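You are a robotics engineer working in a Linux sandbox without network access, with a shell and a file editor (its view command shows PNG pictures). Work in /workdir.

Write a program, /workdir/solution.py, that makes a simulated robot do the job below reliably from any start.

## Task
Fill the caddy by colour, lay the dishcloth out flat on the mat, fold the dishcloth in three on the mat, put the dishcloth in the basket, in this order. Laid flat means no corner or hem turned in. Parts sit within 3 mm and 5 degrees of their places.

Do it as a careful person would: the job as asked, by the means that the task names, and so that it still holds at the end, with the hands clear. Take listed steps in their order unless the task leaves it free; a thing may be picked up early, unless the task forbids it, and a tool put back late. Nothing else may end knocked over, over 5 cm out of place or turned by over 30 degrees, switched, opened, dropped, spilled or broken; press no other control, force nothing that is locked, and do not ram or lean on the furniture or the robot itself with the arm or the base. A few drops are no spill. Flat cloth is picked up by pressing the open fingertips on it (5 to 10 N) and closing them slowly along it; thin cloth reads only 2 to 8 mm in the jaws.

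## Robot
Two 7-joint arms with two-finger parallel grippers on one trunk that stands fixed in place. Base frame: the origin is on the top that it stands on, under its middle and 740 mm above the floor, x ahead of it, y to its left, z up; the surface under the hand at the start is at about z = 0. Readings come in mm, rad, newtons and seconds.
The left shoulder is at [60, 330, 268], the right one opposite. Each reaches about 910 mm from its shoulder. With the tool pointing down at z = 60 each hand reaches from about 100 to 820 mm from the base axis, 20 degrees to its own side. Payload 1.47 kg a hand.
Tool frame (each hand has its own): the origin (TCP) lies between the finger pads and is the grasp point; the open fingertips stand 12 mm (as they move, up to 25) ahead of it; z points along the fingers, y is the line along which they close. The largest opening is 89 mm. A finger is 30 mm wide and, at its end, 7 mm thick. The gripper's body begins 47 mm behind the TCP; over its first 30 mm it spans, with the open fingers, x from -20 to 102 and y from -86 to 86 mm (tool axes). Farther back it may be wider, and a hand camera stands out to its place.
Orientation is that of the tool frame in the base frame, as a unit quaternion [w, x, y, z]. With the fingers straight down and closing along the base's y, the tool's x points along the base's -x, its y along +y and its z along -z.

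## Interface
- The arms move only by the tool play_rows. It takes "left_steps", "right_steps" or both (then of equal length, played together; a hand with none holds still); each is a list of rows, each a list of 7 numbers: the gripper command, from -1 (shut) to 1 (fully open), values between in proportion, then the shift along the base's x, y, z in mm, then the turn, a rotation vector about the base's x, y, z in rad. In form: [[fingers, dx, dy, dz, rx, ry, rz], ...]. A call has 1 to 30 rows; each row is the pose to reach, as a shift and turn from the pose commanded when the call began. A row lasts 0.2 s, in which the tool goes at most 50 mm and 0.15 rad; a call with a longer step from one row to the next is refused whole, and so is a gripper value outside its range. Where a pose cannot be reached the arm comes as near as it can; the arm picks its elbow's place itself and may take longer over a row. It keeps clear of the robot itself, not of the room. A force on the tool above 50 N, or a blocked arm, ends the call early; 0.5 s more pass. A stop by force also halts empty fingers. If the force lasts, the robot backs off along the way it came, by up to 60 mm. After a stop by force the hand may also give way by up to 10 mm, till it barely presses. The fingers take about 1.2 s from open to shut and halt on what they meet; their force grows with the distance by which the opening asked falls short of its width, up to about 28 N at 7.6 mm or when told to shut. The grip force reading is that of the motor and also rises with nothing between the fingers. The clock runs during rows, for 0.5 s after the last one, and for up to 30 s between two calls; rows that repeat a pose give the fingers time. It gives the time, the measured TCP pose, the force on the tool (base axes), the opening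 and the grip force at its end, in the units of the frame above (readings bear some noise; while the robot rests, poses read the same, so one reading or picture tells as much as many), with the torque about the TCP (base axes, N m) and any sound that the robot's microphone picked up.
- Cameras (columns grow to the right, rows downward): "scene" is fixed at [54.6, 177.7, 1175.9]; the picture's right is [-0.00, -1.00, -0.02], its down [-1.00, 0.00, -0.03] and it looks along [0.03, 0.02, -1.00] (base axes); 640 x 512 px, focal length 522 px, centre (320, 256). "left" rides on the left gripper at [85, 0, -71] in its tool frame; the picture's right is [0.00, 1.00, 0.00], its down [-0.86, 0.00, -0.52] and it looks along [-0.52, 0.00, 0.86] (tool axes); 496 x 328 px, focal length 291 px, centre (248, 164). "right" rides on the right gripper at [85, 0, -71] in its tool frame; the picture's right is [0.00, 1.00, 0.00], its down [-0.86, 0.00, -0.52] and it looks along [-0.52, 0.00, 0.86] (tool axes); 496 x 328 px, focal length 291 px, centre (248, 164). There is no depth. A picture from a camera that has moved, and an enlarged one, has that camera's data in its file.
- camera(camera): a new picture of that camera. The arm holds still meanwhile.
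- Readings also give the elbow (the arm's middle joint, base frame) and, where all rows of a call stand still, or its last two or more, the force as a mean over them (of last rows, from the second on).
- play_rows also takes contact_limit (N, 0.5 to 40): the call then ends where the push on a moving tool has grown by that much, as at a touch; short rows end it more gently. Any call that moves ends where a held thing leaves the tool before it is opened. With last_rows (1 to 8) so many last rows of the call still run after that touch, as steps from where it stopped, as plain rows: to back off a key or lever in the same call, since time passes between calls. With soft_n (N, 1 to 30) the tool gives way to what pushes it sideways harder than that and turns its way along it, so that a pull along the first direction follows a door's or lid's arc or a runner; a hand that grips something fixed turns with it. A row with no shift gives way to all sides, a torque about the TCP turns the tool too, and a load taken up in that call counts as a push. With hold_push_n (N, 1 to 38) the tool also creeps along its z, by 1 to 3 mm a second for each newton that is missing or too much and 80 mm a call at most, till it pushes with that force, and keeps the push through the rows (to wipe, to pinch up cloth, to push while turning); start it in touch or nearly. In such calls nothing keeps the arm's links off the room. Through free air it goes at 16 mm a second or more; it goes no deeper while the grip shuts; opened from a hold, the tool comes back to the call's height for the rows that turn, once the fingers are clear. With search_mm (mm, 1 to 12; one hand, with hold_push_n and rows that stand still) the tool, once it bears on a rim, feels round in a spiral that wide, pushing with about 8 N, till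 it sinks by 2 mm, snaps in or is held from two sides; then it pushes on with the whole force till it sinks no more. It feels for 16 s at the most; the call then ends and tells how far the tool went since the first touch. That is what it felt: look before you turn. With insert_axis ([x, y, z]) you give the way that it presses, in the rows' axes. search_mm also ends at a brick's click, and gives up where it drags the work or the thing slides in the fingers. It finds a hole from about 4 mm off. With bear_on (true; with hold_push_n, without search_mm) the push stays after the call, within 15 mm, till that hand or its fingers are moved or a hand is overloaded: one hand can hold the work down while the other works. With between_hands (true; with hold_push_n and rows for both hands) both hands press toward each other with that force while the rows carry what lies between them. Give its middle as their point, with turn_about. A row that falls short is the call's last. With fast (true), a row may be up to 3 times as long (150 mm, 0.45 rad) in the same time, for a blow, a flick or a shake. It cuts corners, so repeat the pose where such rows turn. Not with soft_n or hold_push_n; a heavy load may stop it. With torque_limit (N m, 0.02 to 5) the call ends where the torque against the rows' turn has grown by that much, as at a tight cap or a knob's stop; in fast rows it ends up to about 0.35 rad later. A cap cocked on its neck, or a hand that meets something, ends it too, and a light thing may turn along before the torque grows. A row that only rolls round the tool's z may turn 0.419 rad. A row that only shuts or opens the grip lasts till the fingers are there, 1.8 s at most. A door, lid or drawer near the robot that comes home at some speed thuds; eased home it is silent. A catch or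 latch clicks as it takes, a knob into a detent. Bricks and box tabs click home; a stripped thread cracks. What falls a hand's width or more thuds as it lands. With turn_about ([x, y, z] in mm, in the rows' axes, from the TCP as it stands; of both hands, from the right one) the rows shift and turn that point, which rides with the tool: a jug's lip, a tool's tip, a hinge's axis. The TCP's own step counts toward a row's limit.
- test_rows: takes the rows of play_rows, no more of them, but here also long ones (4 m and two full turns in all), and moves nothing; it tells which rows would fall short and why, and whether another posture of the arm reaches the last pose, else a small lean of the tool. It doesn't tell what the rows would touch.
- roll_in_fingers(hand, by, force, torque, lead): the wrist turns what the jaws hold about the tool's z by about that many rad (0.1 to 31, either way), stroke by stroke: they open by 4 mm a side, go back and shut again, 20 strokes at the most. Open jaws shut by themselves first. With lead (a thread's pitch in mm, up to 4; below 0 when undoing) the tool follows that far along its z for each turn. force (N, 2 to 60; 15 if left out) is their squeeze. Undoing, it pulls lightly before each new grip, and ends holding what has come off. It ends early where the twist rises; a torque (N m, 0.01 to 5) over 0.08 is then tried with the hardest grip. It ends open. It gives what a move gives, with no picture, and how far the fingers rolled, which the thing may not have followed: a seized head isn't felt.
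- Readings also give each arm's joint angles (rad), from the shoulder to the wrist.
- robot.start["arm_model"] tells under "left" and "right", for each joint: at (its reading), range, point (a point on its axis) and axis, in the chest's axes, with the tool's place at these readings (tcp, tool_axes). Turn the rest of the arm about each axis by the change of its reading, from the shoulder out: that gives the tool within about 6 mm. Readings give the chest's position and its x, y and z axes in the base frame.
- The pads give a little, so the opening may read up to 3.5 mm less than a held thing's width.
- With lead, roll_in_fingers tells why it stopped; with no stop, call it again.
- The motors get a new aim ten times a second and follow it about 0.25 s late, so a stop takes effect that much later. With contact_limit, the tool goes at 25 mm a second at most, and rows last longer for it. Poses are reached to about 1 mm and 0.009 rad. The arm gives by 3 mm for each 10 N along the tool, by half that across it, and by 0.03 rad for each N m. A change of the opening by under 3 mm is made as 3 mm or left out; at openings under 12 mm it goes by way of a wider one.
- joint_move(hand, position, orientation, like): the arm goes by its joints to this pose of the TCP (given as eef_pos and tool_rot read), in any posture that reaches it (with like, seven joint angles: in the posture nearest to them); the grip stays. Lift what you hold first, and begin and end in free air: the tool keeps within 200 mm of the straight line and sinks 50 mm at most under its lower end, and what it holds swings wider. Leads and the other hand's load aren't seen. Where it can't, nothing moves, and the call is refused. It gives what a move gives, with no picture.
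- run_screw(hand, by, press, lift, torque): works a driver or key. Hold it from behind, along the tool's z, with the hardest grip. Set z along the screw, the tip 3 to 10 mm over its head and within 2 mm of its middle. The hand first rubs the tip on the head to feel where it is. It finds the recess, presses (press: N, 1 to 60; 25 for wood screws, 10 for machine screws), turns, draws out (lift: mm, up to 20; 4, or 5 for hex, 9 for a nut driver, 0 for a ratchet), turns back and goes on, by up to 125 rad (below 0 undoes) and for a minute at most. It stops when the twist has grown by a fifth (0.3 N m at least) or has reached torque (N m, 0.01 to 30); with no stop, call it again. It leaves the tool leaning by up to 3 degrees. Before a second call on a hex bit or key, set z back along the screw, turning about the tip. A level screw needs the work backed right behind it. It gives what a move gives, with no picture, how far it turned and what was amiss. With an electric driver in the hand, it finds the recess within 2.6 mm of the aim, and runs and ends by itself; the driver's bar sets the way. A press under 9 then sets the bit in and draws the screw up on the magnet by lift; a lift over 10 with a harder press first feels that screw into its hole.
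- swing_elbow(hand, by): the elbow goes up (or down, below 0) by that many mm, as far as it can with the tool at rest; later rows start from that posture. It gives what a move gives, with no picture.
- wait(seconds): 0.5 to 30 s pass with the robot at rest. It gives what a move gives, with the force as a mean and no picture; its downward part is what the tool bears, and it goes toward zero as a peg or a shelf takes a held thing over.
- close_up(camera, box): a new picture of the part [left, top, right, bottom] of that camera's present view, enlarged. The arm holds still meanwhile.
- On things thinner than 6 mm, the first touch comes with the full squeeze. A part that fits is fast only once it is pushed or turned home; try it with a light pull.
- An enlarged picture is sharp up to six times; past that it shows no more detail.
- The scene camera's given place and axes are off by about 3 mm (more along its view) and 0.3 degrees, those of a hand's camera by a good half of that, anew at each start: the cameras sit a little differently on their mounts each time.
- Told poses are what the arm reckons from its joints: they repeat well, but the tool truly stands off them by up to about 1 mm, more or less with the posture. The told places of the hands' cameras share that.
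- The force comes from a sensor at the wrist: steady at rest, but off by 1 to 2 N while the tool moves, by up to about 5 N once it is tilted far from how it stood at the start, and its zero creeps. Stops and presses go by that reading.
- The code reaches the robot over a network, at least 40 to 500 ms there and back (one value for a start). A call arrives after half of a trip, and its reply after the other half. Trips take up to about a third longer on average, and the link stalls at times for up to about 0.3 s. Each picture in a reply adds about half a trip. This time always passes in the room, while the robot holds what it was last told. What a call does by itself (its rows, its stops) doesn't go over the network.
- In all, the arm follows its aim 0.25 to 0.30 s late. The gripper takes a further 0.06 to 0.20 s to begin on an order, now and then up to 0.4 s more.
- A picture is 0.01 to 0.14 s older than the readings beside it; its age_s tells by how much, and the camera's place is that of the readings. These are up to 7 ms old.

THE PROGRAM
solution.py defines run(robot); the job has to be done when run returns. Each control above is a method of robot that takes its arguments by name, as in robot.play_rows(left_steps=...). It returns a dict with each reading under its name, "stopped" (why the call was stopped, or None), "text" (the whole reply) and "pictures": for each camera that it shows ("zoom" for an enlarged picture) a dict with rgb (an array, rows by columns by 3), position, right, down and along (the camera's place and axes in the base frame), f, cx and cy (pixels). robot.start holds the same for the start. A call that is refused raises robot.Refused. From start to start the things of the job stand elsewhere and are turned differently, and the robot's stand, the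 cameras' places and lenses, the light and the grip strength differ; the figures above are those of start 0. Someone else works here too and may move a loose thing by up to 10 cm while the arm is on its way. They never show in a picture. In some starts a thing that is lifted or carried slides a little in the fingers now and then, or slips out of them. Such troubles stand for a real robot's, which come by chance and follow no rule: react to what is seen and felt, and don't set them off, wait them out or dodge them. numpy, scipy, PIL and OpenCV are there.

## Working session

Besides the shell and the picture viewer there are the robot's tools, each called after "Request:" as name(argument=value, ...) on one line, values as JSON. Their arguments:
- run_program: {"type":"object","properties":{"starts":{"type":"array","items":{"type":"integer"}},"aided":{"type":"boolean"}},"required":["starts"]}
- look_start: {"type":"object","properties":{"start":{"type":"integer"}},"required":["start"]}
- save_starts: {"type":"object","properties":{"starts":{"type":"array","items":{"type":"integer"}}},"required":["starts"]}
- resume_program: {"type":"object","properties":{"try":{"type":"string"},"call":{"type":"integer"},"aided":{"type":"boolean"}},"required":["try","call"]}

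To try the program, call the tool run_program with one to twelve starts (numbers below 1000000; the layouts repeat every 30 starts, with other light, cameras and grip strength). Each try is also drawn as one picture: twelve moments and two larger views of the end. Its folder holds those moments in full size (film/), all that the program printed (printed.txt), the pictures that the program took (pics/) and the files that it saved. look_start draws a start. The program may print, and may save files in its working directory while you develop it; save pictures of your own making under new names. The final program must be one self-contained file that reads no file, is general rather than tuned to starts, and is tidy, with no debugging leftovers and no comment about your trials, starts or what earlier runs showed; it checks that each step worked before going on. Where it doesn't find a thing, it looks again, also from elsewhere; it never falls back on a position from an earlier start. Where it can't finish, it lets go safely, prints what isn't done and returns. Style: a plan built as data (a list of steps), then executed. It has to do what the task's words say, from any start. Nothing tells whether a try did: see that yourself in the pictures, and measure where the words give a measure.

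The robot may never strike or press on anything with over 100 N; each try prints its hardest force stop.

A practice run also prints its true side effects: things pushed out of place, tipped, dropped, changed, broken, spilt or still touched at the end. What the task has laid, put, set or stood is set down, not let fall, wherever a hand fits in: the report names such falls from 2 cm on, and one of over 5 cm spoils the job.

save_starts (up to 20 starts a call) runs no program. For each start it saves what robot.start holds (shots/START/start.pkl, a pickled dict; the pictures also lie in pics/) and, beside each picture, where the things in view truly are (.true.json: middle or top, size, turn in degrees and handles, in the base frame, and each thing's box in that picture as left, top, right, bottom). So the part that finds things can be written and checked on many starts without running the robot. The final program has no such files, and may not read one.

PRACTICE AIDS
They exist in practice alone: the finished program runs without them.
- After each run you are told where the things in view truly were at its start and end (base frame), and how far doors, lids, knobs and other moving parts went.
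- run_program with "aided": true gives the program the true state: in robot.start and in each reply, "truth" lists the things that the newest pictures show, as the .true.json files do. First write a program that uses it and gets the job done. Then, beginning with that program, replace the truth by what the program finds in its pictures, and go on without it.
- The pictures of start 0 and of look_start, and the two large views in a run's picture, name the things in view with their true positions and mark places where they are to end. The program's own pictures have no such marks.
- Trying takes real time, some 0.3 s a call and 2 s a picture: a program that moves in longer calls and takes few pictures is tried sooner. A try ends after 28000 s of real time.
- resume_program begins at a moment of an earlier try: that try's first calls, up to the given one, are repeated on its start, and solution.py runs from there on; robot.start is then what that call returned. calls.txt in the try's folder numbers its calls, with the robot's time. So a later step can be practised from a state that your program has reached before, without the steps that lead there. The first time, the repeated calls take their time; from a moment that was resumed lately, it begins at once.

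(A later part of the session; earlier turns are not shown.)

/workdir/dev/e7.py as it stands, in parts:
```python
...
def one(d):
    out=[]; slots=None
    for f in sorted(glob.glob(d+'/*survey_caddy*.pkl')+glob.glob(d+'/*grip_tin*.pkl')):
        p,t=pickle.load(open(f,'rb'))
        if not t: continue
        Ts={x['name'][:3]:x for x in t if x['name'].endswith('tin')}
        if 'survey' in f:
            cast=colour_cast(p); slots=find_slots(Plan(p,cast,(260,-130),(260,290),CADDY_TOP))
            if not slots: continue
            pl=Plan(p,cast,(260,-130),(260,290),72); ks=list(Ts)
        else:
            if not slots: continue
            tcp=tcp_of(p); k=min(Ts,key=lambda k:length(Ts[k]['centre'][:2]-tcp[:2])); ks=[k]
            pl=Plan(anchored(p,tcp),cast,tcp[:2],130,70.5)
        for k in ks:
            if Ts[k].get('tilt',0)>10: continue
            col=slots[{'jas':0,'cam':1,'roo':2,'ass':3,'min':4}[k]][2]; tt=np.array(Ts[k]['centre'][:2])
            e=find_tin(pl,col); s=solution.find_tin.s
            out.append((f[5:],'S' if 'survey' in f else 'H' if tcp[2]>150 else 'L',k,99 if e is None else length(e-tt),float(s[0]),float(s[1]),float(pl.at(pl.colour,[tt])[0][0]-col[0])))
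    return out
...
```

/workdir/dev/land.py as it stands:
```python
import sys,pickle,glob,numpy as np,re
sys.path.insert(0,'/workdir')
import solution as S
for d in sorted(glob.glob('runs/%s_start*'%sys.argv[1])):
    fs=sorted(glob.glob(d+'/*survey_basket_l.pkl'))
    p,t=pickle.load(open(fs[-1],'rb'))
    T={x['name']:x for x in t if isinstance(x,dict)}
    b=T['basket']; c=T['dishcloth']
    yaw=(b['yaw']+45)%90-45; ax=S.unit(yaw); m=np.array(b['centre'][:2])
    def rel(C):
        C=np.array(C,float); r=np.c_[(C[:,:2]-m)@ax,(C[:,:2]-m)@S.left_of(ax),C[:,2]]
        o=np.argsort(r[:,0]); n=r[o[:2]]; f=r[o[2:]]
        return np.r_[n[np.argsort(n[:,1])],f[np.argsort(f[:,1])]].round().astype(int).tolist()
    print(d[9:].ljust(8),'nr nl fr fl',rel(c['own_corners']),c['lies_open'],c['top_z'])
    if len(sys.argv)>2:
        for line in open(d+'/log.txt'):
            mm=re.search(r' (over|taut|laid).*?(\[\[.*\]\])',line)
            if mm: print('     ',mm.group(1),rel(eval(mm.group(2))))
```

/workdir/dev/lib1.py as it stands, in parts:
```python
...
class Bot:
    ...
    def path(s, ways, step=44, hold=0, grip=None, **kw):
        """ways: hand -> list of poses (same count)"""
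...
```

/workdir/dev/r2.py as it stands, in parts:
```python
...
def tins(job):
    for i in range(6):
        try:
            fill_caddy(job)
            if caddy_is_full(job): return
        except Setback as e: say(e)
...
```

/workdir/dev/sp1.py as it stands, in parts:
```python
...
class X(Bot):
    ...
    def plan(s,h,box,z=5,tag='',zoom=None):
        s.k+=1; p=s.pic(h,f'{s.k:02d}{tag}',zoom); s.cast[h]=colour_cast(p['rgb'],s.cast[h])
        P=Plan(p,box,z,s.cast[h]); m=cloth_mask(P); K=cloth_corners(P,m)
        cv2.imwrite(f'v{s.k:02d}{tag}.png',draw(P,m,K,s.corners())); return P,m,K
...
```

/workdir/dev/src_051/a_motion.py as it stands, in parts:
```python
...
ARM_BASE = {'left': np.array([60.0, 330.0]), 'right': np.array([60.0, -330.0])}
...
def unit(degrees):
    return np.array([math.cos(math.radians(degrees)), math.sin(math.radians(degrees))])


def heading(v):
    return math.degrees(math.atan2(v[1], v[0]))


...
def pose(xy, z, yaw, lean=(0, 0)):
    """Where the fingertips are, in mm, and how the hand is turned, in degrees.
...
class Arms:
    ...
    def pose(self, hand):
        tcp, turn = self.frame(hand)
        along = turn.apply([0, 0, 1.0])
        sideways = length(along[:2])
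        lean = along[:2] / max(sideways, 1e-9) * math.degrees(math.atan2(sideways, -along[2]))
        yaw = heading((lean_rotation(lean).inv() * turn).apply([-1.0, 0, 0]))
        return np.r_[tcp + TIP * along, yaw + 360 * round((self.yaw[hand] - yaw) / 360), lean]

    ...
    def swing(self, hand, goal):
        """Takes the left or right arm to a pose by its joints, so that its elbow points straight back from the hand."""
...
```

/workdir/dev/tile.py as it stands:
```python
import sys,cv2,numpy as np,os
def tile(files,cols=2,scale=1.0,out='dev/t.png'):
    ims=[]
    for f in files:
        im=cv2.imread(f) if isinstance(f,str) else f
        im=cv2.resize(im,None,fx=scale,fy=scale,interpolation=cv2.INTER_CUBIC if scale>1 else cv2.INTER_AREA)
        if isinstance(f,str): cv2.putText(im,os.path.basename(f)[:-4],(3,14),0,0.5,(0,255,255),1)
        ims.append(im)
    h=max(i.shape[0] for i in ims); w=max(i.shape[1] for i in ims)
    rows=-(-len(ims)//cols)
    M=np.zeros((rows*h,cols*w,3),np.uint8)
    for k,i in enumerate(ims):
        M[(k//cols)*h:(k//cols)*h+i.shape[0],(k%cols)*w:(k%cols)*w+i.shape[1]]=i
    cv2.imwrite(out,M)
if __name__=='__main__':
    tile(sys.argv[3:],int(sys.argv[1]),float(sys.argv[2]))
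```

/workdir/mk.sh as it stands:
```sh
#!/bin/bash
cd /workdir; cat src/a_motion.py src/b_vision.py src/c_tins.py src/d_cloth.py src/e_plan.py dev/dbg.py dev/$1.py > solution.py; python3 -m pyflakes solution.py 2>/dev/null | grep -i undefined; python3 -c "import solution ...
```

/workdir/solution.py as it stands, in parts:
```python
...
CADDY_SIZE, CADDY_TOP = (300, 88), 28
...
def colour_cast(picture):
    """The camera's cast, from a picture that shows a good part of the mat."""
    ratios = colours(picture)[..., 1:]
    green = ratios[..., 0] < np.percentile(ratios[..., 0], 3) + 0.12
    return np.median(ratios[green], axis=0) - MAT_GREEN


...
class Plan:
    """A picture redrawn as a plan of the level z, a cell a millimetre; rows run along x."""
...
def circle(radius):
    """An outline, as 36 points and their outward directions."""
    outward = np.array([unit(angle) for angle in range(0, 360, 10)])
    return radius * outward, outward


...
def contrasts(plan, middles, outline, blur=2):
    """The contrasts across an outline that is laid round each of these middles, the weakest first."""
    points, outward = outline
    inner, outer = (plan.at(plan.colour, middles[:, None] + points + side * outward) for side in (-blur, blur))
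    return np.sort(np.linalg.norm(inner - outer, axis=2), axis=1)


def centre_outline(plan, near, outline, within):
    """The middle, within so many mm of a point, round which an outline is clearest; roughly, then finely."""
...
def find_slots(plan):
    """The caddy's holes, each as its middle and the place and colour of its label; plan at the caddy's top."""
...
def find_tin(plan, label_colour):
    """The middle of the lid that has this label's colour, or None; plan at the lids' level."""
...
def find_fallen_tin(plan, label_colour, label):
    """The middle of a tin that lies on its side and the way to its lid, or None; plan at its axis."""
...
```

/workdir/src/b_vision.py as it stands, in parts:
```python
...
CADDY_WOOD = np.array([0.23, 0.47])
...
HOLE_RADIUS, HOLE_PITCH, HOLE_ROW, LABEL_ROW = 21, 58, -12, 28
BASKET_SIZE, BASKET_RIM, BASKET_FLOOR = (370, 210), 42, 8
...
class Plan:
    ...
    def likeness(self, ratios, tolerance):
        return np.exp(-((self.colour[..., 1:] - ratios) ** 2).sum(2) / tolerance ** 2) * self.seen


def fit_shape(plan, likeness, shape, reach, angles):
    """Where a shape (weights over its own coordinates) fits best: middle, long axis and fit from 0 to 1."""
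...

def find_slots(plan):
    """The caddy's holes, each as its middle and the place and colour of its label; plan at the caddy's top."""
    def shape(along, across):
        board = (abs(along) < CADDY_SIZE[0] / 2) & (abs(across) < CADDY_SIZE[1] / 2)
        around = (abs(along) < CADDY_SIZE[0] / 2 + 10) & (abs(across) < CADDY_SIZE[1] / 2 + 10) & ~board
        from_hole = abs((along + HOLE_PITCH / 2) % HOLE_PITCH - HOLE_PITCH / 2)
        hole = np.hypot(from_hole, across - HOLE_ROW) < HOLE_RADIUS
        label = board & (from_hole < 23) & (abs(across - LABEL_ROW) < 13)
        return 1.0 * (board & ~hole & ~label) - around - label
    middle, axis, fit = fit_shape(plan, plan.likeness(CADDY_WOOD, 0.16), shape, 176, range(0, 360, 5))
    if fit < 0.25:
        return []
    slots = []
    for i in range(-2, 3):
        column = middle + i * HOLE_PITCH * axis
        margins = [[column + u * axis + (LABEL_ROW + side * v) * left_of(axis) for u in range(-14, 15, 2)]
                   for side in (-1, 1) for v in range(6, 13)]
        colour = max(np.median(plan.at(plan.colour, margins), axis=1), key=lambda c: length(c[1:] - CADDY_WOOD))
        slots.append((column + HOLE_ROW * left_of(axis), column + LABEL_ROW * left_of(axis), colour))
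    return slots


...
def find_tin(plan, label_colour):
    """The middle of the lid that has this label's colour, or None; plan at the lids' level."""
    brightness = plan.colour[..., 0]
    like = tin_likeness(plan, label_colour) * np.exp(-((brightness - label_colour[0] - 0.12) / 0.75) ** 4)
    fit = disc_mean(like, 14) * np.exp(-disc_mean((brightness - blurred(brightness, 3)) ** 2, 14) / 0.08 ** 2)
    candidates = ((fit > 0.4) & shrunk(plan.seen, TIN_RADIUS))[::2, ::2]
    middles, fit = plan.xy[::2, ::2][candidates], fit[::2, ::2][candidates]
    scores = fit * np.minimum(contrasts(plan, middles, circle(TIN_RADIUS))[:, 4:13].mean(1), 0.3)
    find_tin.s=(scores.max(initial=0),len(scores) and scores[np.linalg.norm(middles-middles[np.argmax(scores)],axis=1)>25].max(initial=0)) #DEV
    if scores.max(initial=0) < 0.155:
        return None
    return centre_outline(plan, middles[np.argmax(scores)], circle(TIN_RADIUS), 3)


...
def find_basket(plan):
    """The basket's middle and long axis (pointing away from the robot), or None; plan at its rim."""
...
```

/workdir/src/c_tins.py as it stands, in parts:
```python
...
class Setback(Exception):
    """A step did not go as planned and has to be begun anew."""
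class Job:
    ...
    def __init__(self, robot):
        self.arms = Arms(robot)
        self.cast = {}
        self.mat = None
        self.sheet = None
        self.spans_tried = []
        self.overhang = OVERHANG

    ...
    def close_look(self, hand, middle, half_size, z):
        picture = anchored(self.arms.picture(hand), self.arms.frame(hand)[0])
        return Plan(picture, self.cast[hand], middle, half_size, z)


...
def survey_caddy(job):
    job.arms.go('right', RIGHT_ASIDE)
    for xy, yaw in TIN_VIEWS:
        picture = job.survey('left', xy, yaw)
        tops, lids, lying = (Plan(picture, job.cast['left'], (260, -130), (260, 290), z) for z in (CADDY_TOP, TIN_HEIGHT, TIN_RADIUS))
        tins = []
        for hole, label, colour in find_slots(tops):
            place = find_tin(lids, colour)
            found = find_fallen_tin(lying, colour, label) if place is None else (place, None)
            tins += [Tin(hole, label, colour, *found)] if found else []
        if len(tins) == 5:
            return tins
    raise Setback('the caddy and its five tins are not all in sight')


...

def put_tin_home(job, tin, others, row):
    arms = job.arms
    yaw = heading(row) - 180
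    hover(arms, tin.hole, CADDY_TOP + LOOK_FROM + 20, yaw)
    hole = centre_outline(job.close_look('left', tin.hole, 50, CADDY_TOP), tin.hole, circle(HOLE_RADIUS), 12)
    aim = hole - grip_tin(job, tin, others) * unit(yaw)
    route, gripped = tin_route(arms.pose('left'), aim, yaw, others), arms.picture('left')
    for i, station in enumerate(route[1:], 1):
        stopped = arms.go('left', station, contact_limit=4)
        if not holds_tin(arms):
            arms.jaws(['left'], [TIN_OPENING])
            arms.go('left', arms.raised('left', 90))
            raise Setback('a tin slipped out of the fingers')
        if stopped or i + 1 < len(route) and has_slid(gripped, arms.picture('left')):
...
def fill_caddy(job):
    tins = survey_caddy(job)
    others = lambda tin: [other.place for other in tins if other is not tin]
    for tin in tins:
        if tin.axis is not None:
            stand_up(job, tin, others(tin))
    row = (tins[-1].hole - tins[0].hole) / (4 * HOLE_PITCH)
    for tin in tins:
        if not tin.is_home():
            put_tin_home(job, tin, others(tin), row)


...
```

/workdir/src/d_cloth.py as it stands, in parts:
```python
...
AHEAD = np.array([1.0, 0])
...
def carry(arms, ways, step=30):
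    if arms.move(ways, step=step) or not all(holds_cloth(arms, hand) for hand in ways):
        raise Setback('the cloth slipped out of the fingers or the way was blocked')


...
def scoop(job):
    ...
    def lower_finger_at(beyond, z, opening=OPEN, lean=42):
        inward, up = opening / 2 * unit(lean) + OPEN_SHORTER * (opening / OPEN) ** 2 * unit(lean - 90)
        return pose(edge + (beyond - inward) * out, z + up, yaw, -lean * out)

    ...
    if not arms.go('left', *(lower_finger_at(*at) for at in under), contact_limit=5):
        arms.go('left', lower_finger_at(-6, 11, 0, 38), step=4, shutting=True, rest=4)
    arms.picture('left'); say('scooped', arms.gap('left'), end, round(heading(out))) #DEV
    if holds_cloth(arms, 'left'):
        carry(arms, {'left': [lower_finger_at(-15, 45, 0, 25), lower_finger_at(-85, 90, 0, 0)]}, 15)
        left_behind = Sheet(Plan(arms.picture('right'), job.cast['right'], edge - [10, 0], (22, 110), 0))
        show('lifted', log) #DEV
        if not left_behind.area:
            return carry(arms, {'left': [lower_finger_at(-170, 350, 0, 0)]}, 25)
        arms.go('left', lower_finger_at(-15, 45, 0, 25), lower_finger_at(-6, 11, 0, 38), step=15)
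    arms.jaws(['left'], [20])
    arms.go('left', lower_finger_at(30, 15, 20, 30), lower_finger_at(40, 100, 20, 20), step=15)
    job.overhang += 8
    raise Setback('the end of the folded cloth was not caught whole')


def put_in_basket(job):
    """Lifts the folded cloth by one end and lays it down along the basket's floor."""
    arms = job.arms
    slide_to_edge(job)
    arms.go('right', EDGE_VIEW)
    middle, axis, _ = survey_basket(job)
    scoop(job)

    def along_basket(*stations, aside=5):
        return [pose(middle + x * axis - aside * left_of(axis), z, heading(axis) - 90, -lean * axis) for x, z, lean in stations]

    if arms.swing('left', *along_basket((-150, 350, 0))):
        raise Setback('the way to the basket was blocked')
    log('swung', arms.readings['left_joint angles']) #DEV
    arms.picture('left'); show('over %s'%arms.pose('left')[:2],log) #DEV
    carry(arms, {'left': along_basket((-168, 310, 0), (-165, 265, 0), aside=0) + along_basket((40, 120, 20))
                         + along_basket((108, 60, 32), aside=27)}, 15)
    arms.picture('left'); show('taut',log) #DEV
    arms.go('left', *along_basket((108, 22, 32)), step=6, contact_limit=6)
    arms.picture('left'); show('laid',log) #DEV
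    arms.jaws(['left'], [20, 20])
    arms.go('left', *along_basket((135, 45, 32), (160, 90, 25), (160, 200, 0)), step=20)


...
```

```bash
cd /workdir; ls runs/052_start47/1[12]*.png; python3 - <<'E'
import sys,pickle
sys.path.insert(0,'/workdir')
from solution import *
np.set_printoptions(precision=2)
for n in (112,114,116):
  try: p,t=pickle.load(open('runs/052_start47/%d_survey_caddy_l.pkl'%n,'rb'))
  except: continue
  cast=colour_cast(p); pl=Plan(p,cast,(260,-130),(260,290),CADDY_TOP)
  for s in find_slots(pl): print(n,s,find_tin(Plan(p,cast,(260,-130),(260,290),72),s[2]))
E
python3 dev/tile.py 2 1.5 runs/052_start47/11[24]_survey_caddy_l.png runs/052_start43/114_survey_caddy_l.png runs/052_start46/073_grip_tin_l.png
```

```text
runs/052_start47/112_survey_caddy_l.png
runs/052_start47/114_survey_caddy_l.png
runs/052_start47/117_survey_caddy_l.png
runs/052_start47/120_survey_caddy_l.png
runs/052_start47/124_survey_basket_l.png
runs/052_start47/126_pinch_corner_l.png
112 (array([ 194.35, -233.03]), array([ 193.31, -193.05]), array([ 4.5 ,  0.35, -0.58], dtype=float32)) [ 192.25 -235.  ]
112 (array([ 252.33, -231.51]), array([ 251.29, -191.53]), array([4.68, 0.17, 1.12], dtype=float32)) [ 251.25 -231.75]
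112 (array([ 310.31, -230.  ]), array([ 309.27, -190.01]), array([4.36, 0.87, 0.1 ], dtype=float32)) [ 310.25 -232.  ]
112 (array([ 368.29, -228.48]), array([ 367.25, -188.49]), array([3.88, 0.01, 0.02], dtype=float32)) None
112 (array([ 426.27, -226.96]), array([ 425.23, -186.97]), array([ 4.41, -0.47,  0.42], dtype=float32)) [ 429.   -229.25]
114 (array([ 424., -198.]), array([ 424., -238.]), array([ 4.67, -0.32,  0.32], dtype=float32)) [ 427.75 -230.  ]
114 (array([ 366., -198.]), array([ 366., -238.]), array([4.4 , 0.01, 0.02], dtype=float32)) [ 368.75 -231.  ]
114 (array([ 308., -198.]), array([ 308., -238.]), array([4.57, 0.79, 0.09], dtype=float32)) [ 309.25 -232.75]
114 (array([ 250., -198.]), array([ 250., -238.]), array([4.49, 0.21, 1.12], dtype=float32)) [ 250.25 -232.75]
114 (array([ 192., -198.]), array([ 192., -238.]), array([ 4.59,  0.31, -0.54], dtype=float32)) [ 191.5  -235.25]
```

View /workdir/dev/t.png

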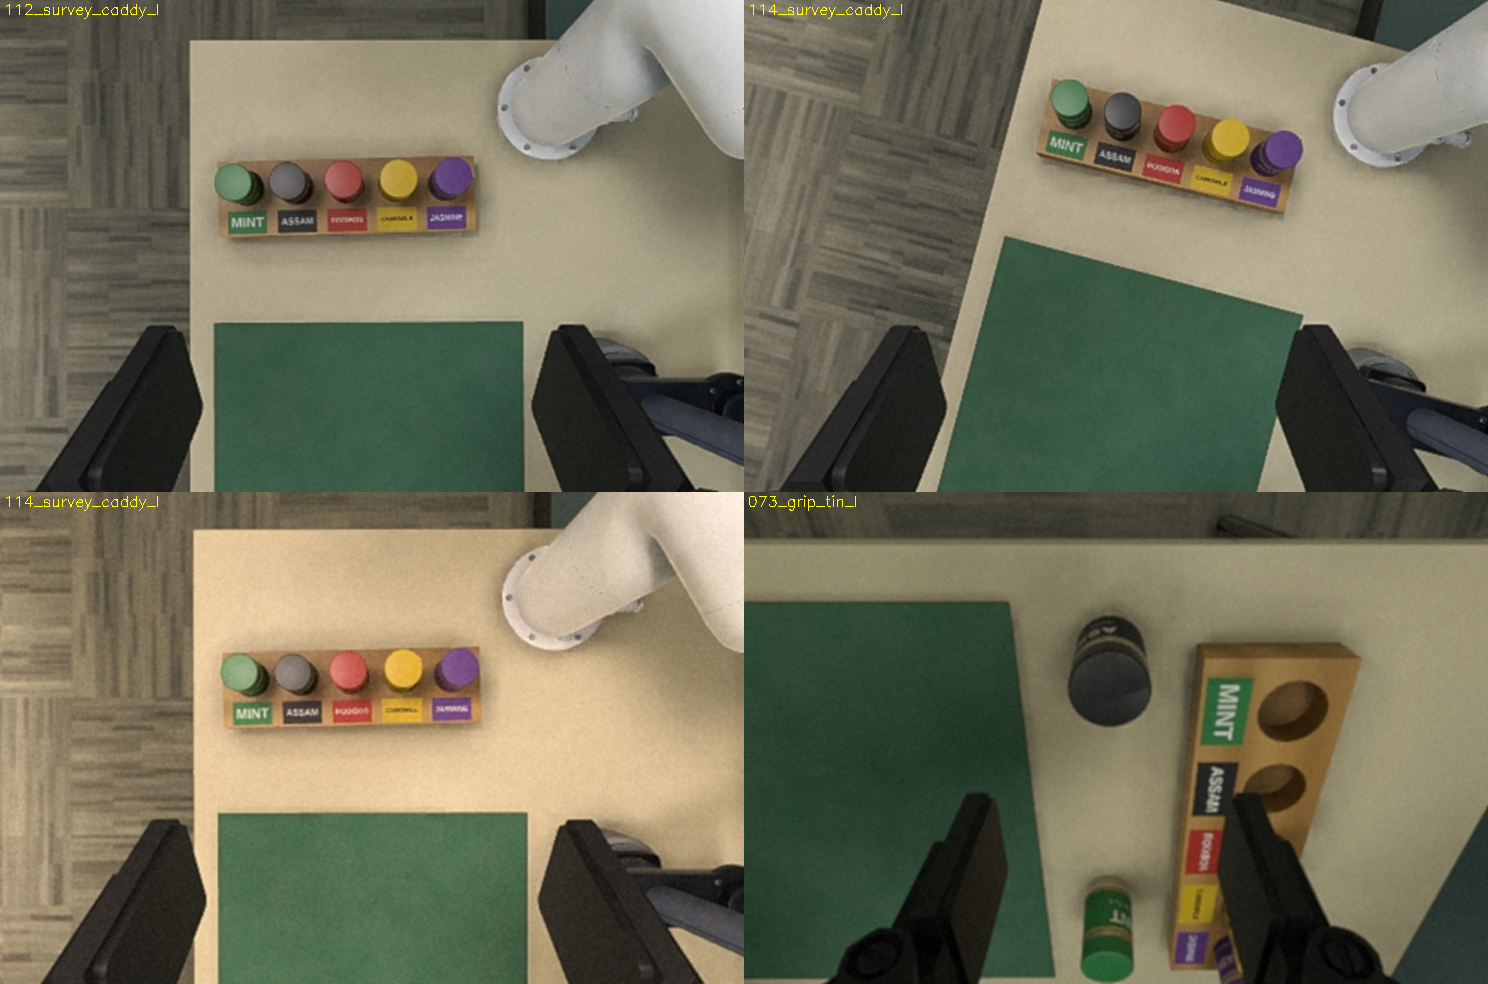

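```bash
cd /workdir; python3 - <<'E'
s=open('src/b_vision.py').read()
s=s.replace("np.exp(-((brightness - label_colour[0] - 0.12) / 0.75) ** 4)","np.exp(-((brightness - label_colour[0] - 0.1) / 1.2) ** 4)")
s=s.replace('''def find_slots(plan):
    """The caddy's holes, each as its middle and the place and colour of its label; plan at the caddy's top."""''','''def find_slots(plan, row=None):
    """The caddy's holes, each as its middle and the place and colour of its label; plan at the caddy's top.

    A full caddy looks much the same when turned round, so the direction of its row is given once it is known.
    """''')
s=s.replace("""    middle, axis, fit = fit_shape(plan, plan.likeness(CADDY_WOOD, 0.16), shape, 176, range(0, 360, 5))
""","""    angles = range(0, 360, 5) if row is None else heading(row) + np.arange(-60, 61, 5)
    middle, axis, fit = fit_shape(plan, plan.likeness(CADDY_WOOD, 0.16), shape, 176, angles)
""")
open('src/b_vision.py','w').write(s)
s=open('src/c_tins.py').read()
s=s.replace("        self.mat = None\n","        self.row = None\n        self.mat = None\n")
s=s.replace("find_slots(tops):","find_slots(tops, job.row):")
s=s.replace("""        if len(tins) == 5:
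            return tins
""","""        if len(tins) == 5:
            job.row = unit(heading(tins[-1].hole - tins[0].hole))
            return tins
""")
s=s.replace("def put_tin_home(job, tin, others, row):","def put_tin_home(job, tin, others):").replace("yaw = heading(row) - 180","yaw = heading(job.row) - 180")
s=s.replace("    row = (tins[-1].hole - tins[0].hole) / (4 * HOLE_PITCH)\n","").replace("put_tin_home(job, tin, others(tin), row)","put_tin_home(job, tin, others(tin))")
open('src/c_tins.py','w').write(s)
s=open('src/d_cloth.py').read()
s=s.replace("""            return carry(arms, {'left': [lower_finger_at(-170, 350, 0, 0)]}, 25)
""","""            return carry(arms, {'left': [lower_finger_at(-170, 350, 0, 0)]}, 25)
""")
s=s.replace("""    if arms.swing('left', *along_basket((-150, 350, 0))):""","""    carry(arms, {'left': [pose(ARM_BASE['left'] + 330 * AHEAD, 350, arms.yaw['left'])]})
    if arms.swing('left', *along_basket((-150, 350, 0))):""")
open('src/d_cloth.py','w').write(s)
E
./mk.sh x8; sed -i 's/find_slots(Plan(p,cast,(260,-130),(260,290),CADDY_TOP))/find_slots(Plan(p,cast,(260,-130),(260,290),CADDY_TOP),None if slots is None else np.array([1.,0]))/' dev/e7.py; python3 dev/e7.py
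```

```text
16 389
S jas 42 none 0 wrong 0 score min [0.291, 0.291, 0.291] 2nd max 0.00 db -0.01..0.17
S cam 42 none 0 wrong 0 score min [0.25, 0.265, 0.266] 2nd max 0.15 db 0.05..0.26
S roo 42 none 0 wrong 0 score min [0.269, 0.271, 0.283] 2nd max 0.00 db -0.07..0.40
S ass 42 none 0 wrong 0 score min [0.195, 0.205, 0.208] 2nd max 0.02 db -0.20..0.79
S min 42 none 0 wrong 0 score min [0.261, 0.267, 0.267] 2nd max 0.03 db -0.02..0.58
H jas 18 none 0 wrong 0 score min [0.288, 0.288, 0.29] 2nd max 0.00 db -0.19..-0.02
H cam 16 none 0 wrong 0 score min [0.286, 0.287, 0.287] 2nd max 0.00 db -0.17..0.09
H roo 17 none 0 wrong 0 score min [0.257, 0.259, 0.265] 2nd max 0.00 db -0.48..-0.13
H ass 24 none 0 wrong 0 score min [0.201, 0.208, 0.209] 2nd max 0.00 db -0.62..0.11
H min 17 none 0 wrong 0 score min [0.227, 0.248, 0.256] 2nd max 0.04 db -0.40..-0.12
L jas 17 none 1 wrong 0 score min [0.262, 0.273, 0.275] 2nd max 0.00 db -0.52..-0.13
L cam 16 none 0 wrong 0 score min [0.252, 0.267, 0.268] 2nd max 0.00 db -0.55..-0.21
L roo 17 none 0 wrong 0 score min [0.239, 0.25, 0.253] 2nd max 0.00 db -0.51..-0.28
L ass 20 none 2 wrong 0 score min [0.17, 0.173, 0.177] 2nd max 0.00 db -0.85..-0.10
L min 17 none 0 wrong 0 score min [0.202, 0.222, 0.226] 2nd max 0.03 db -0.62..-0.34
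```

```bash
cd /workdir; cat > dev/e8.py <<'E'
import sys
sys.path.insert(0,'/workdir/dev')
from e2 import *
import solution
n=0
for f in sorted(glob.glob('runs/*/*survey_caddy*.pkl')+glob.glob('runs/*/*stand_up*.pkl')):
    try: p,t=pickle.load(open(f,'rb'))
    except: continue
    if not t or 'survey' not in f: continue
    Ts={x['name'][:3]:x for x in t if isinstance(x,dict) and x['name'].endswith('tin') and x.get('tilt',0)>10}
    if not Ts: continue
    cast=colour_cast(p); slots=find_slots(Plan(p,cast,(260,-130),(260,290),CADDY_TOP),np.array([1.,0]))
    for k,T in Ts.items():
        s=slots[{'jas':0,'cam':1,'roo':2,'ass':3,'min':4}[k]]
        e=find_tin(Plan(p,cast,(260,-130),(260,290),72),s[2])
        print(f[5:],k,T['centre'],e,np.round(solution.find_tin.s,2),find_fallen_tin(Plan(p,cast,(260,-130),(260,290),20),s[2],s[1]))
D=pickle.load(open('dev/tins.pkl','rb')); good=[];bad=[]
for name,tin,cast,ph,true,pt,tt,col in D:
    for k,off in enumerate(([0,0],[29,0],[0,30],[0,-30],[20,25],[0,70])):
        A=Plan(ph,cast,true+off,50,CADDY_TOP); h=centre_outline(A,true+off,circle(21),12)
        (bad if k else good).append(contrasts(A,h[None],circle(21))[0,4:13].mean())
print(np.sort(good)[:6].round(3),np.sort(bad)[::-1][[0,1,2,5,10,20,40]].round(3))
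E
python3 dev/e8.py; python3 - <<'E'
import pickle,glob,numpy as np
for d in sorted(glob.glob('/workdir/runs/0[3-5]*')):
    last={}
    for f in sorted(glob.glob(d+'/*.pkl')):
        try: p,t=pickle.load(open(f,'rb'))
        except: continue
        for x in t or []:
            if isinstance(x,dict) and x['name'] in('basket','tea caddy'):
                c=np.array(x['centre'][:2])
                if x['name'] in last and np.linalg.norm(c-last[x['name']])>12: print(f[14:],x['name'],last[x['name']],c)
                last[x['name']]=c
E
```

```text
023_start6/003_survey_caddy_l.pkl ass [443.0, -55.0, 23.0] None [0. 0.] (array([439.5, -53. ]), array([0.1, 1. ]))
024_start6/003_survey_caddy_l.pkl ass [443.0, -55.0, 23.0] None [0. 0.] (array([439.2, -52.8]), array([0.1, 1. ]))
[0.5 0.5 0.5 0.6 0.6 0.6] [0.1 0.1 0.1 0.1 0.1 0.1 0.1]
030_start0/017_survey_mat_r.pkl basket [278. 593.] [279. 577.]
```

```bash
cd /workdir; cat > dev/e9.py <<'E'
import sys
sys.path.insert(0,'/workdir/dev')
from e2 import *
for d in sorted(glob.glob('runs/05[12]_start*')):
    fs=sorted(glob.glob(d+'/*put_in_basket_l.pkl'))
    if not fs: continue
    g=[g for g in sorted(glob.glob(d+'/*survey_basket_l.pkl')) if g<fs[0]][-1]
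    q,_=pickle.load(open(g,'rb')); cast=colour_cast(q)
    p,t=pickle.load(open(fs[0],'rb')); B=[x for x in t if x['name']=='basket'][0]
    o=[]
    for pic in (q,p):
        r=find_basket(Plan(pic,cast,(230,590),(330,260),BASKET_RIM))
        o.append(None if r is None else (r[0]-B['centre'][:2],round(heading(r[1])-B['yaw']+90,1)))
    print(d[5:],*o)
E
python3 dev/e9.py
```

```text
051_start0 (array([0., 0.]), 0.0) (array([-14., -44.]), 0.0)
051_start10 (array([ 3., -2.]), 0.0) (array([  7., -50.]), 0.0)
051_start12 (array([3., 3.]), 0.0) (array([  9., -41.]), 0.0)
051_start14 (array([1., 4.]), 0.0) (array([ -9., -36.]), 0.0)
051_start15 (array([-1.,  2.]), 0.0) (array([ -1., -42.]), 0.0)
051_start19 (array([-1.,  2.]), 0.0) (array([ -3., -44.]), -0.5)
051_start22 (array([-2.,  0.]), 0.5) (array([-10., -46.]), 0.5)
051_start24 (array([2., 2.]), 0.0) (array([-12., -40.]), 0.0)
051_start4 (array([-4.,  4.]), -0.5) (array([ -2., -40.]), -1.0)
051_start6 (array([-1.,  3.]), -0.5) (array([  7., -41.]), -0.5)
051_start7 (array([-2., -1.]), 0.0) (array([-12., -47.]), 0.5)
052_start31 (array([ 0., -1.]), 0.0) (array([ -8., -37.]), -0.5)
052_start32 (array([1., 3.]), 0.5) (array([ -5., -33.]), 0.0)
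052_start33 (array([-1.,  1.]), -0.5) (array([  1., -35.]), -0.5)
052_start35 (array([ 2., -2.]), 0.0) (array([ -4., -40.]), 0.0)
052_start38 (array([2., 1.]), 0.5) (array([-12., -33.]), 0.5)
052_start39 (array([2., 3.]), -0.5) (array([0., 5.]), -1.0)
052_start41 (array([ 2., -1.]), 0.5) (array([  0., -39.]), 0.0)
052_start42 (array([1., 0.]), 0.0) (array([  1., -36.]), -0.5)
052_start43 (array([ 1., -1.]), -0.5) (array([-3.,  1.]), -0.5)
052_start44 (array([1., 2.]), 0.0) (array([ -5., -34.]), -0.5)
052_start46 (array([ 2., -3.]), 0.5) (array([ -2., -47.]), 0.0)
052_start47 (array([ 4., -2.]), 0.5) (array([ -2., -38.]), 0.5)
```

```bash
cd /workdir; python3 - <<'E'
import pickle,glob,numpy as np
for d in sorted(glob.glob('/workdir/runs/0*')):
    last={}
    for f in sorted(glob.glob(d+'/*.pkl')):
        try: p,t=pickle.load(open(f,'rb'))
        except: continue
        for x in t or []:
            if isinstance(x,dict) and x['name'].endswith('tin'):
                c=np.array(x['centre'])
                if x['name'] in last and np.linalg.norm(c-last[x['name']])>8 and c[2]<37 and last[x['name']][2]<37: print(f[14:],x['name'],last[x['name']],c)
                last[x['name']]=c
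E
grep -l "no longer where" runs/*/printed.txt; ls runs | wc -l
```

```text
012_start26/g2l_hem28.pkl assam tin [ 434. -124.   36.] [ 415. -148.   36.]
012_start26/r0l_hem28.pkl assam tin [ 415. -148.   36.] [ 434. -124.   36.]
012_start26/r2l_hem28.pkl assam tin [ 434. -124.   36.] [ 415. -148.   36.]
012_start26/s0.pkl assam tin [ 415. -148.   36.] [ 434. -124.   36.]
012_start26/s3.pkl assam tin [ 434. -124.   36.] [ 415. -148.   36.]
020_start12/008_look_l.pkl jasmine tin [ 288. -135.   36.] [ 315. -148.   36.]
021_start4/008_look_l.pkl jasmine tin [ 311. -120.   36.] [ 268. -104.   36.]
021_start6/055_insert_tin_l.pkl assam tin [ 445. -128.   36.] [443. -55.  23.]
022_start5/030_close_look_l.pkl camomile tin [ 361. -123.   36.] [ 312. -103.   36.]
025_start10/137_survey_mat_r.pkl mint tin [ 222. -125.   36.] [ 216. -132.   36.]
025_start12/135_survey_mat_r.pkl mint tin [ 222. -116.   36.] [ 219. -139.   36.]
025_start8/159_survey_mat_r.pkl mint tin [ 222. -125.   36.] [ 218. -147.   36.]
030_start4/028_pinch_corner_l.pkl mint tin [ 225. -129.   36.] [ 200. -146.   36.]
035_start5/067_survey_mat_r.pkl jasmine tin [ 289. -120.   36.] [ 279. -148.   36.]
052_start32/075_grip_tin_l.pkl assam tin [ 437. -134.   36.] [ 381. -132.   36.]
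052_start35/012_grip_tin_l.pkl jasmine tin [ 288. -120.   36.] [ 275. -147.   36.]
052_start42/071_grip_tin_l.pkl assam tin [ 433. -128.   36.] [ 372. -128.   36.]
runs/020_start12/printed.txt
runs/023_start6/printed.txt
runs/025_start19/printed.txt
runs/039_start2/printed.txt
runs/052_start46/printed.txt
148
```

```bash
cd /workdir; python3 - <<'E'
s=open('src/c_tins.py').read()
s=s.replace("""    hole = centre_outline(job.close_look('left', tin.hole, 50, CADDY_TOP), tin.hole, circle(HOLE_RADIUS), 12)
""","""    plan = job.close_look('left', tin.hole, 50, CADDY_TOP)
    hole = centre_outline(plan, tin.hole, circle(HOLE_RADIUS), 12)
    if contrasts(plan, hole[None], circle(HOLE_RADIUS))[0, 4:13].mean() < 0.25:
        raise Setback('the caddy is no longer where it was')
""")
open('src/c_tins.py','w').write(s)
E
python3 dev/land.py 052 1 | grep -v "taut"; for d in runs/052_start*; do echo $d $(grep " lifted" $d/log.txt | tail -1| cut -c17-90); done; fs=""; for d in runs/052_start*; do f=$(ls $d/*survey_basket_l.png | tail -1); fs="$fs $f"; done;  python3 dev/tile.py 4 0.8 $fs
```

```text
start31  nr nl fr fl [[-147, -75, 12], [-131, 48, 27], [139, -66, 9], [157, 56, 27]] 0.36 41.0
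      over [[-145, -63, 365], [-164, 57, 94], [-128, -77, 77], [-131, 73, 381]]
      laid [[-147, -75, 12], [-131, 48, 27], [131, -59, 29], [146, 59, 37]]
start32  nr nl fr fl [[-134, -93, 12], [-119, 58, 30], [136, -32, 9], [164, 68, 14]] 0.36 46.0
      over [[-156, -100, 105], [-160, 62, 99], [-120, -35, 354], [-111, 80, 375]]
      laid [[-134, -93, 13], [-119, 58, 30], [136, -33, 13], [158, 63, 29]]
start33  nr nl fr fl [[-116, -62, 20], [-161, 69, 17], [122, -72, 9], [125, 67, 17]] 0.32 47.0
      over [[-146, -59, 363], [-149, 76, 66], [-135, -68, 73], [-128, 85, 356]]
      laid [[-115, -62, 21], [-161, 69, 16], [120, -62, 32], [123, 62, 15]]
start35  nr nl fr fl [[-135, -70, 11], [-129, 60, 12], [133, -66, 9], [147, 40, 9]] 0.34 48.0
      over [[-151, -76, 69], [-170, 44, 95], [-141, -61, 359], [-148, 82, 342]]
      laid [[-135, -70, 11], [-129, 60, 12], [131, -53, 20], [146, 38, 9]]
start38  nr nl fr fl [[-115, -76, 10], [-128, 65, 38], [137, -71, 9], [159, 67, 10]] 0.34 40.0
      over [[-153, -82, 81], [-172, 66, 92], [-126, -60, 368], [-130, 88, 369]]
      laid [[-115, -76, 10], [-128, 65, 38], [136, -58, 28], [158, 63, 15]]
start39  nr nl fr fl [[-132, -76, 12], [-121, 77, 11], [146, -62, 9], [167, 54, 9]] 0.36 42.0
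      over [[-143, -87, 88], [-154, 66, 89], [-139, -50, 375], [-116, 93, 365]]
      laid [[-131, -77, 13], [-123, 77, 11], [139, -46, 32], [161, 45, 12]]
start41  nr nl fr fl [[-123, -84, 15], [-118, 55, 37], [153, -44, 9], [166, 57, 10]] 0.35 44.0
      over [[-132, -87, 101], [-160, 65, 99], [-126, -53, 363], [-119, 80, 375]]
      laid [[-123, -84, 16], [-118, 55, 37], [133, -50, 19], [161, 48, 20]]
start42  nr nl fr fl [[-144, -66, 19], [-153, 58, 19], [145, -63, 9], [133, 69, 25]] 0.36 32.0
      over [[-147, -67, 85], [-165, 62, 70], [-143, -61, 370], [-109, 72, 348]]
      laid [[-144, -66, 20], [-153, 58, 19], [137, -54, 28], [134, 65, 25]]
start43  nr nl fr fl [[-143, -77, 12], [-121, 71, 43], [134, -70, 9], [159, 50, 17]] 0.35 43.0
      over [[-168, 72, 380], [-163, 73, 94], [-149, -79, 77], [-136, -62, 364]]
      laid [[-143, -77, 12], [-121, 71, 43], [132, -62, 21], [150, 41, 29]]
start44  nr nl fr fl [[-136, -62, 12], [-151, 63, 29], [145, -61, 16], [133, 78, 9]] 0.35 30.0
      over [[-160, -62, 83], [-166, 69, 72], [-147, -61, 372], [-130, 87, 346]]
      laid [[-136, -62, 12], [-151, 63, 29], [136, -55, 32], [134, 73, 12]]
start46  nr nl fr fl [[-122, -60, 9], [-132, 77, 21], [149, -80, 9], [153, 65, 20]] 0.35 32.0
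      over [[-142, -80, 380], [-167, 68, 92], [-136, -70, 88], [-112, 54, 372]]
      laid [[-122, -60, 9], [-132, 77, 21], [146, -70, 37], [147, 62, 25]]
start47  nr nl fr fl [[-131, -76, 10], [-128, 51, 37], [133, -10, 9], [154, 59, 10]] 0.32 43.0
      over [[-136, -65, 367], [-157, 58, 89], [-127, -80, 79], [-133, 84, 370]]
      laid [[-131, -76, 11], [-128, 51, 37], [130, -10, 19], [151, 58, 20]]
runs/052_start31 [[415, 113, 122], [424, -26, 104], [227, -31, 8], [250, 96, 31]] [140 219
runs/052_start32 [[370, 111, 124], [454, 1, 93], [260, -68, 7], [245, 76, 29]] [142 223 14
runs/052_start33 [[215, 105, 21], [232, -33, 17], [424, -26, 103], [436, 117, 89]] [139 21
runs/052_start35 [[403, 105, 83], [431, -35, 98], [219, -41, 4], [249, 90, 34]] [144 232 1
runs/052_start38 [[416, 119, 112], [450, -27, 110], [250, -67, 11], [238, 83, 24]] [150 22
runs/052_start39 [[451, 115, 98], [426, -20, 114], [235, -40, 10], [252, 112, 26]] [138 21
runs/052_start41 [[423, 129, 118], [443, -10, 102], [256, -52, 10], [247, 100, 25]] [141 2
runs/052_start42 [[217, 75, 22], [242, -55, 19], [431, -45, 111], [425, 105, 100]] [132 21
runs/052_start43 [[388, 118, 120], [434, -11, 103], [223, -23, 11], [249, 120, 39]] [138 2
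runs/052_start44 [[225, 107, 22], [232, -43, 14], [420, -38, 113], [435, 110, 89]] [150 21
runs/052_start46 [[419, -51, 121], [451, 87, 119], [240, 108, 21], [242, -42, 4]] [142 234
runs/052_start47 [[416, 127, 112], [431, -22, 107], [237, -45, 9], [238, 88, 30]] [150 219
```

View /workdir/dev/t.png

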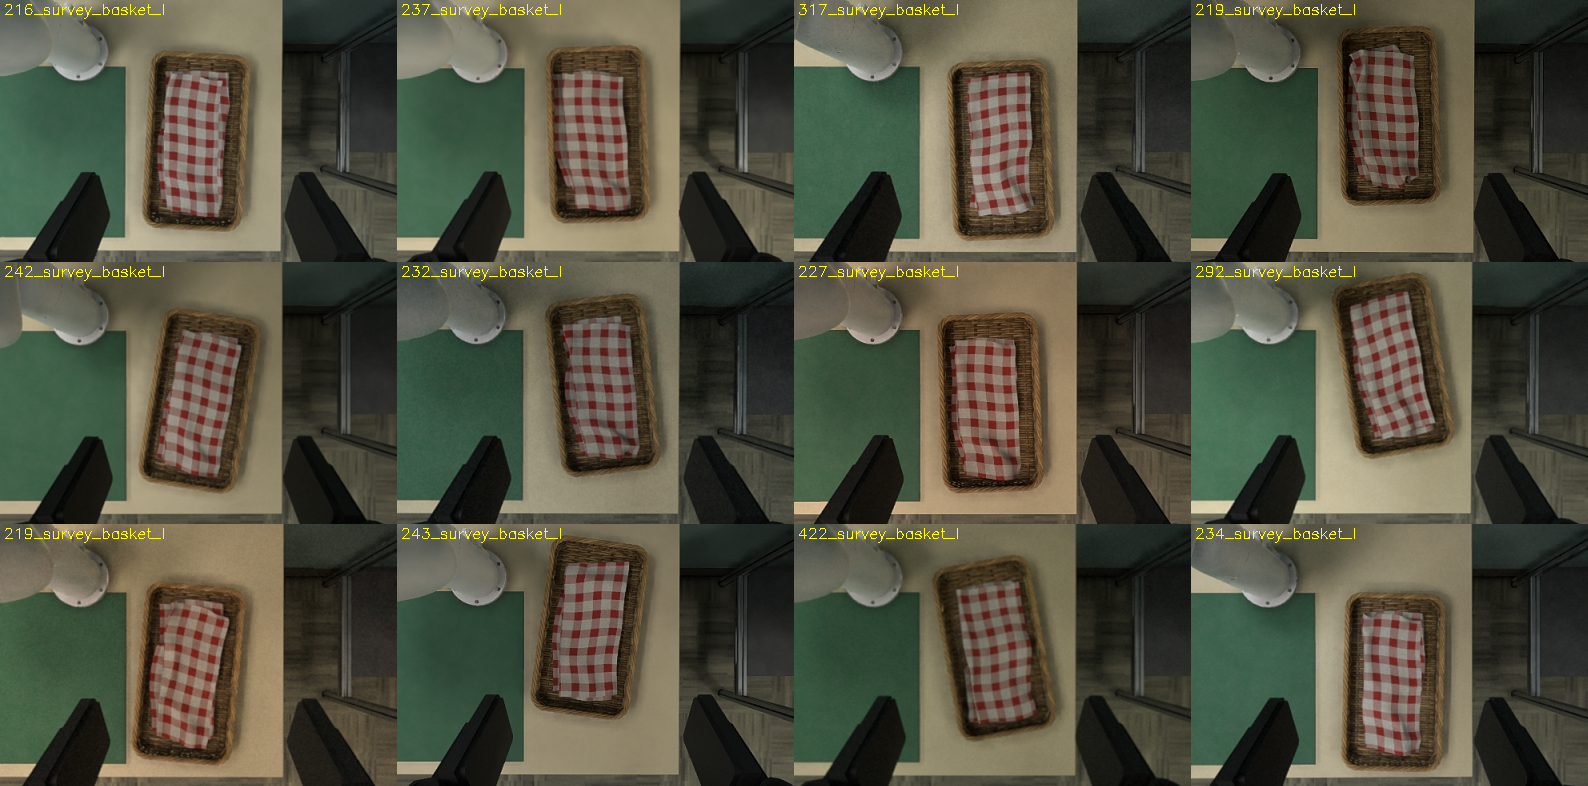

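```bash
cd /workdir; python3 dev/land.py 052 1 | grep -v "over" | awk '{ if ($1 ~ /start/) {printf "\n%s final %s %s %s", $1,$12,$13,$14} else printf " | %s %s %s %s", $1,$8,$9,$10}'; echo; grep -B3 -A8 " taut" runs/052_start47/log.txt | cut -c1-140 | sed -e 's/ q .*//' | grep -v "pic "; python3 dev/tile.py 3 1.0 $(ls runs/052_start47/*put_in_basket_l.png) $(ls runs/052_start32/*put_in_basket_l.png)
```

```text
start31 final [139, -66, 9], | taut [116, -85, 71], | laid [131, -59, 29],
start32 final [136, -32, 9], | taut [136, -56, 49], | laid [136, -33, 13],
start33 final [122, -72, 9], | taut [100, -82, 67], | laid [120, -62, 32],
start35 final [133, -66, 9], | taut [120, -83, 64], | laid [131, -53, 20],
start38 final [137, -71, 9], | taut [121, -82, 74], | laid [136, -58, 28],
start39 final [146, -62, 9], | taut [127, -74, 77], | laid [139, -46, 32],
start41 final [153, -44, 9], | taut [136, -72, 60], | laid [133, -50, 19],
start42 final [145, -63, 9], | taut [122, -85, 74], | laid [137, -54, 28],
start43 final [134, -70, 9], | taut [120, -87, 65], | laid [132, -62, 21],
start44 final [145, -61, 16], | taut [124, -83, 76], | laid [136, -55, 32],
start46 final [149, -80, 9], | taut [124, -100, 83], | laid [146, -70, 37],
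start47 final [133, -10, 9], | taut [134, -34, 54], | laid [130, -10, 19],
225 452.5 over [137.7 598.8] [[154, 691, 370], [146, 542, 367], [154, 526, 79], [129, 665, 89]] [149 289 142 283] open 0.05 top 381.0
227 461.7 move left [394.7 570.   59.6 -91.3 -31.8   0.8] F [-0.1  0.2  0. ] gap 4.0
228 461.7 taut [[434, 652, 53], [417, 563, 54], [150, 531, 10], [159, 658, 38]] [ 91 272 130 275] open 0.32 top 87.0
229 465.0 move left [395.6 591.9  22.1 -91.9 -31.8   0.9] F [0.5 0.2 0.2] gap 4.5
230 465.0 laid [[437, 655, 20], [414, 587, 19], [150, 531, 11], [158, 657, 37]] [ 72 270 129 280] open 0.3 top 56.0
231 466.8 jaws left [395.8 591.8  22.4 -91.9 -32.1   0.8] F [ 0.5  0.4 -0.2] gap 20.3 
232 469.8 move left [447.7 591.5 199.8 -91.3   0.    0. ] F [0.  0.3 0.4] gap 20.3
233 473.4 move left [253.1 590.4 394.3   0.  -30.9   0.2] F [ 0.1  0.4 -0.1] gap 88.8
235 474.9 B ([296, 307, 312, 119, 126, 132, 717], 0.31) [[440, 656, 10], [417, 587, 9], [150, 531, 10], [158, 657, 37]] [ 73 273 129 283] op
```

View /workdir/dev/t.png

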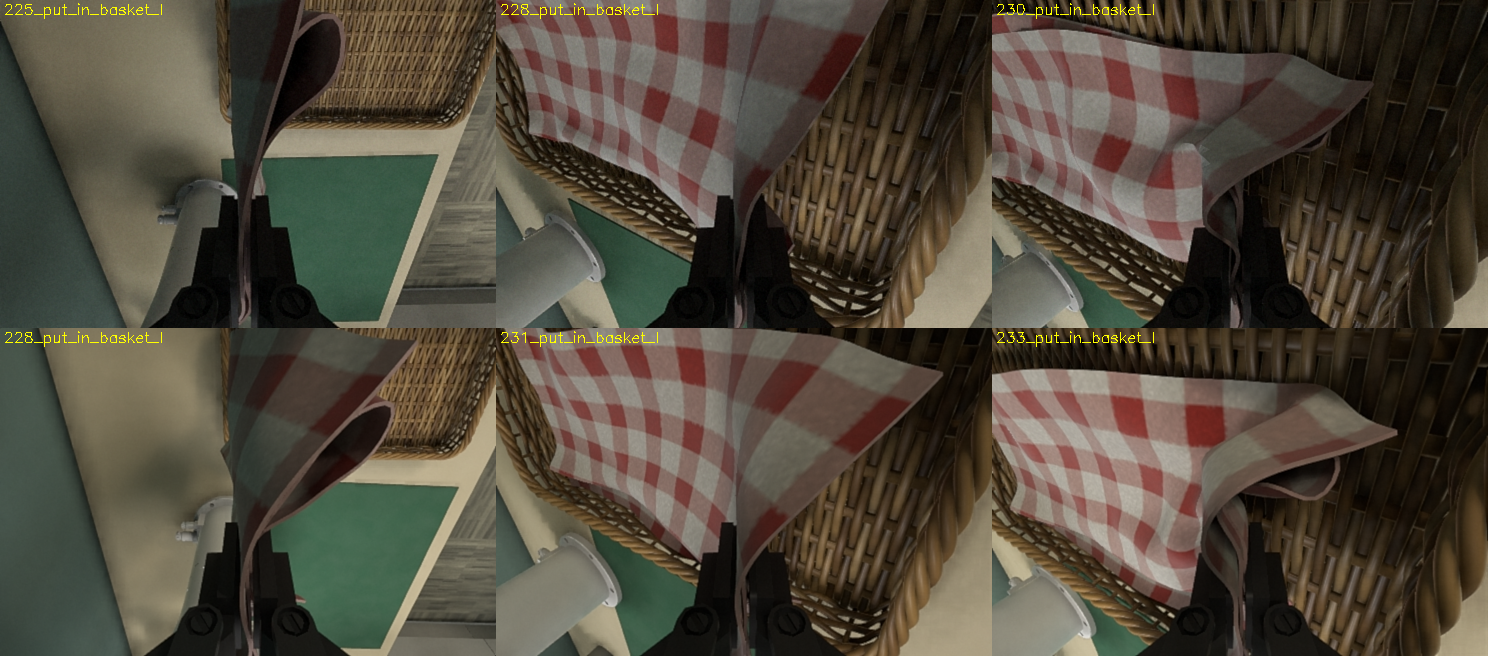

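```bash
cd /workdir; cat dev/x9.py; grep -n "" runs/052_start47/calls.txt | sed -n '208,216p' | cut -c1-120; grep -n "" runs/052_start32/calls.txt | sed -n '212,217p' | cut -c1-120; awk '$1>=208 && $1<=214' runs/052_start47/log.txt | cut -c1-100
```

```text
@guarded
def run(robot):
    job=Job(robot); job.mat=np.array([[93,-66],[466,426.]]); arms=job.arms
    let_go(arms,HANDS,60)
    for h in HANDS: arms.picture(h)
    show('before')
    for h in HANDS: smooth_corner(arms,h); arms.go(h,arms.raised(h,1),opening=60,rest=3); arms.picture(h); show('after')
    say(cloth_is_flat(job))
208:208 405.1 s play_rows
209:209 406.1 s play_rows
210:210 409.5 s play_rows
211:211 409.7 s camera
212:212 416.2 s play_rows
213:213 421.1 s play_rows
214:214 421.4 s camera
215:215 427.9 s play_rows
216:216 428.1 s camera
212:212 424.1 s play_rows
213:213 427.5 s play_rows
214:214 427.8 s camera
215:215 434.2 s play_rows
216:216 439.4 s play_rows
217:217 439.7 s camera
208 405.1 move right [ 471.5  -27.6   80.1 -174.3    0.4   -2.9] F [-0.2  0.1  0. ] gap 0.0 q 0.75 0
209 406.1 move left [ 380.2  559.8  219.9 -139.8   -0.1   -0.1] F [-0.1  0.3  0.7] gap 29.6 q -0.20 
210 409.5 move right [320.  156.7 413.4 -89.8   0.1  30.7] F [-0.3  0.1 -0.2] gap 88.8 q 0.83 -0.12 
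211 409.5 pic 211_survey_mat_r [[512, 136, 0], [519, -14, -14], [237, -45, 9], [236, 87, 31]] [151 2
211 409.5 ([265, 276, 278, 140, 146, 150, 564], 0.32) [[512, 136, 0], [519, -14, -14], [237, -45, 9]
211 409.5 missing 4.924295881416356
212 416.2 move right [ 519.5 -110.3  260.1 -270.2   -0.3    9.9] F [-0.4  0.2  0. ] gap 88.8 q 0.41 
213 421.1 move left [252.9 590.6 394.   -0.2 -31.2  -0.3] F [0.2 0.4 0.3] gap 88.8 q -0.49 -0.13 -0.
214 421.1 pic 214_survey_basket_l [[512, 136, 0], [519, -14, -14], [237, -45, 9], [236, 87, 31]] [15
```

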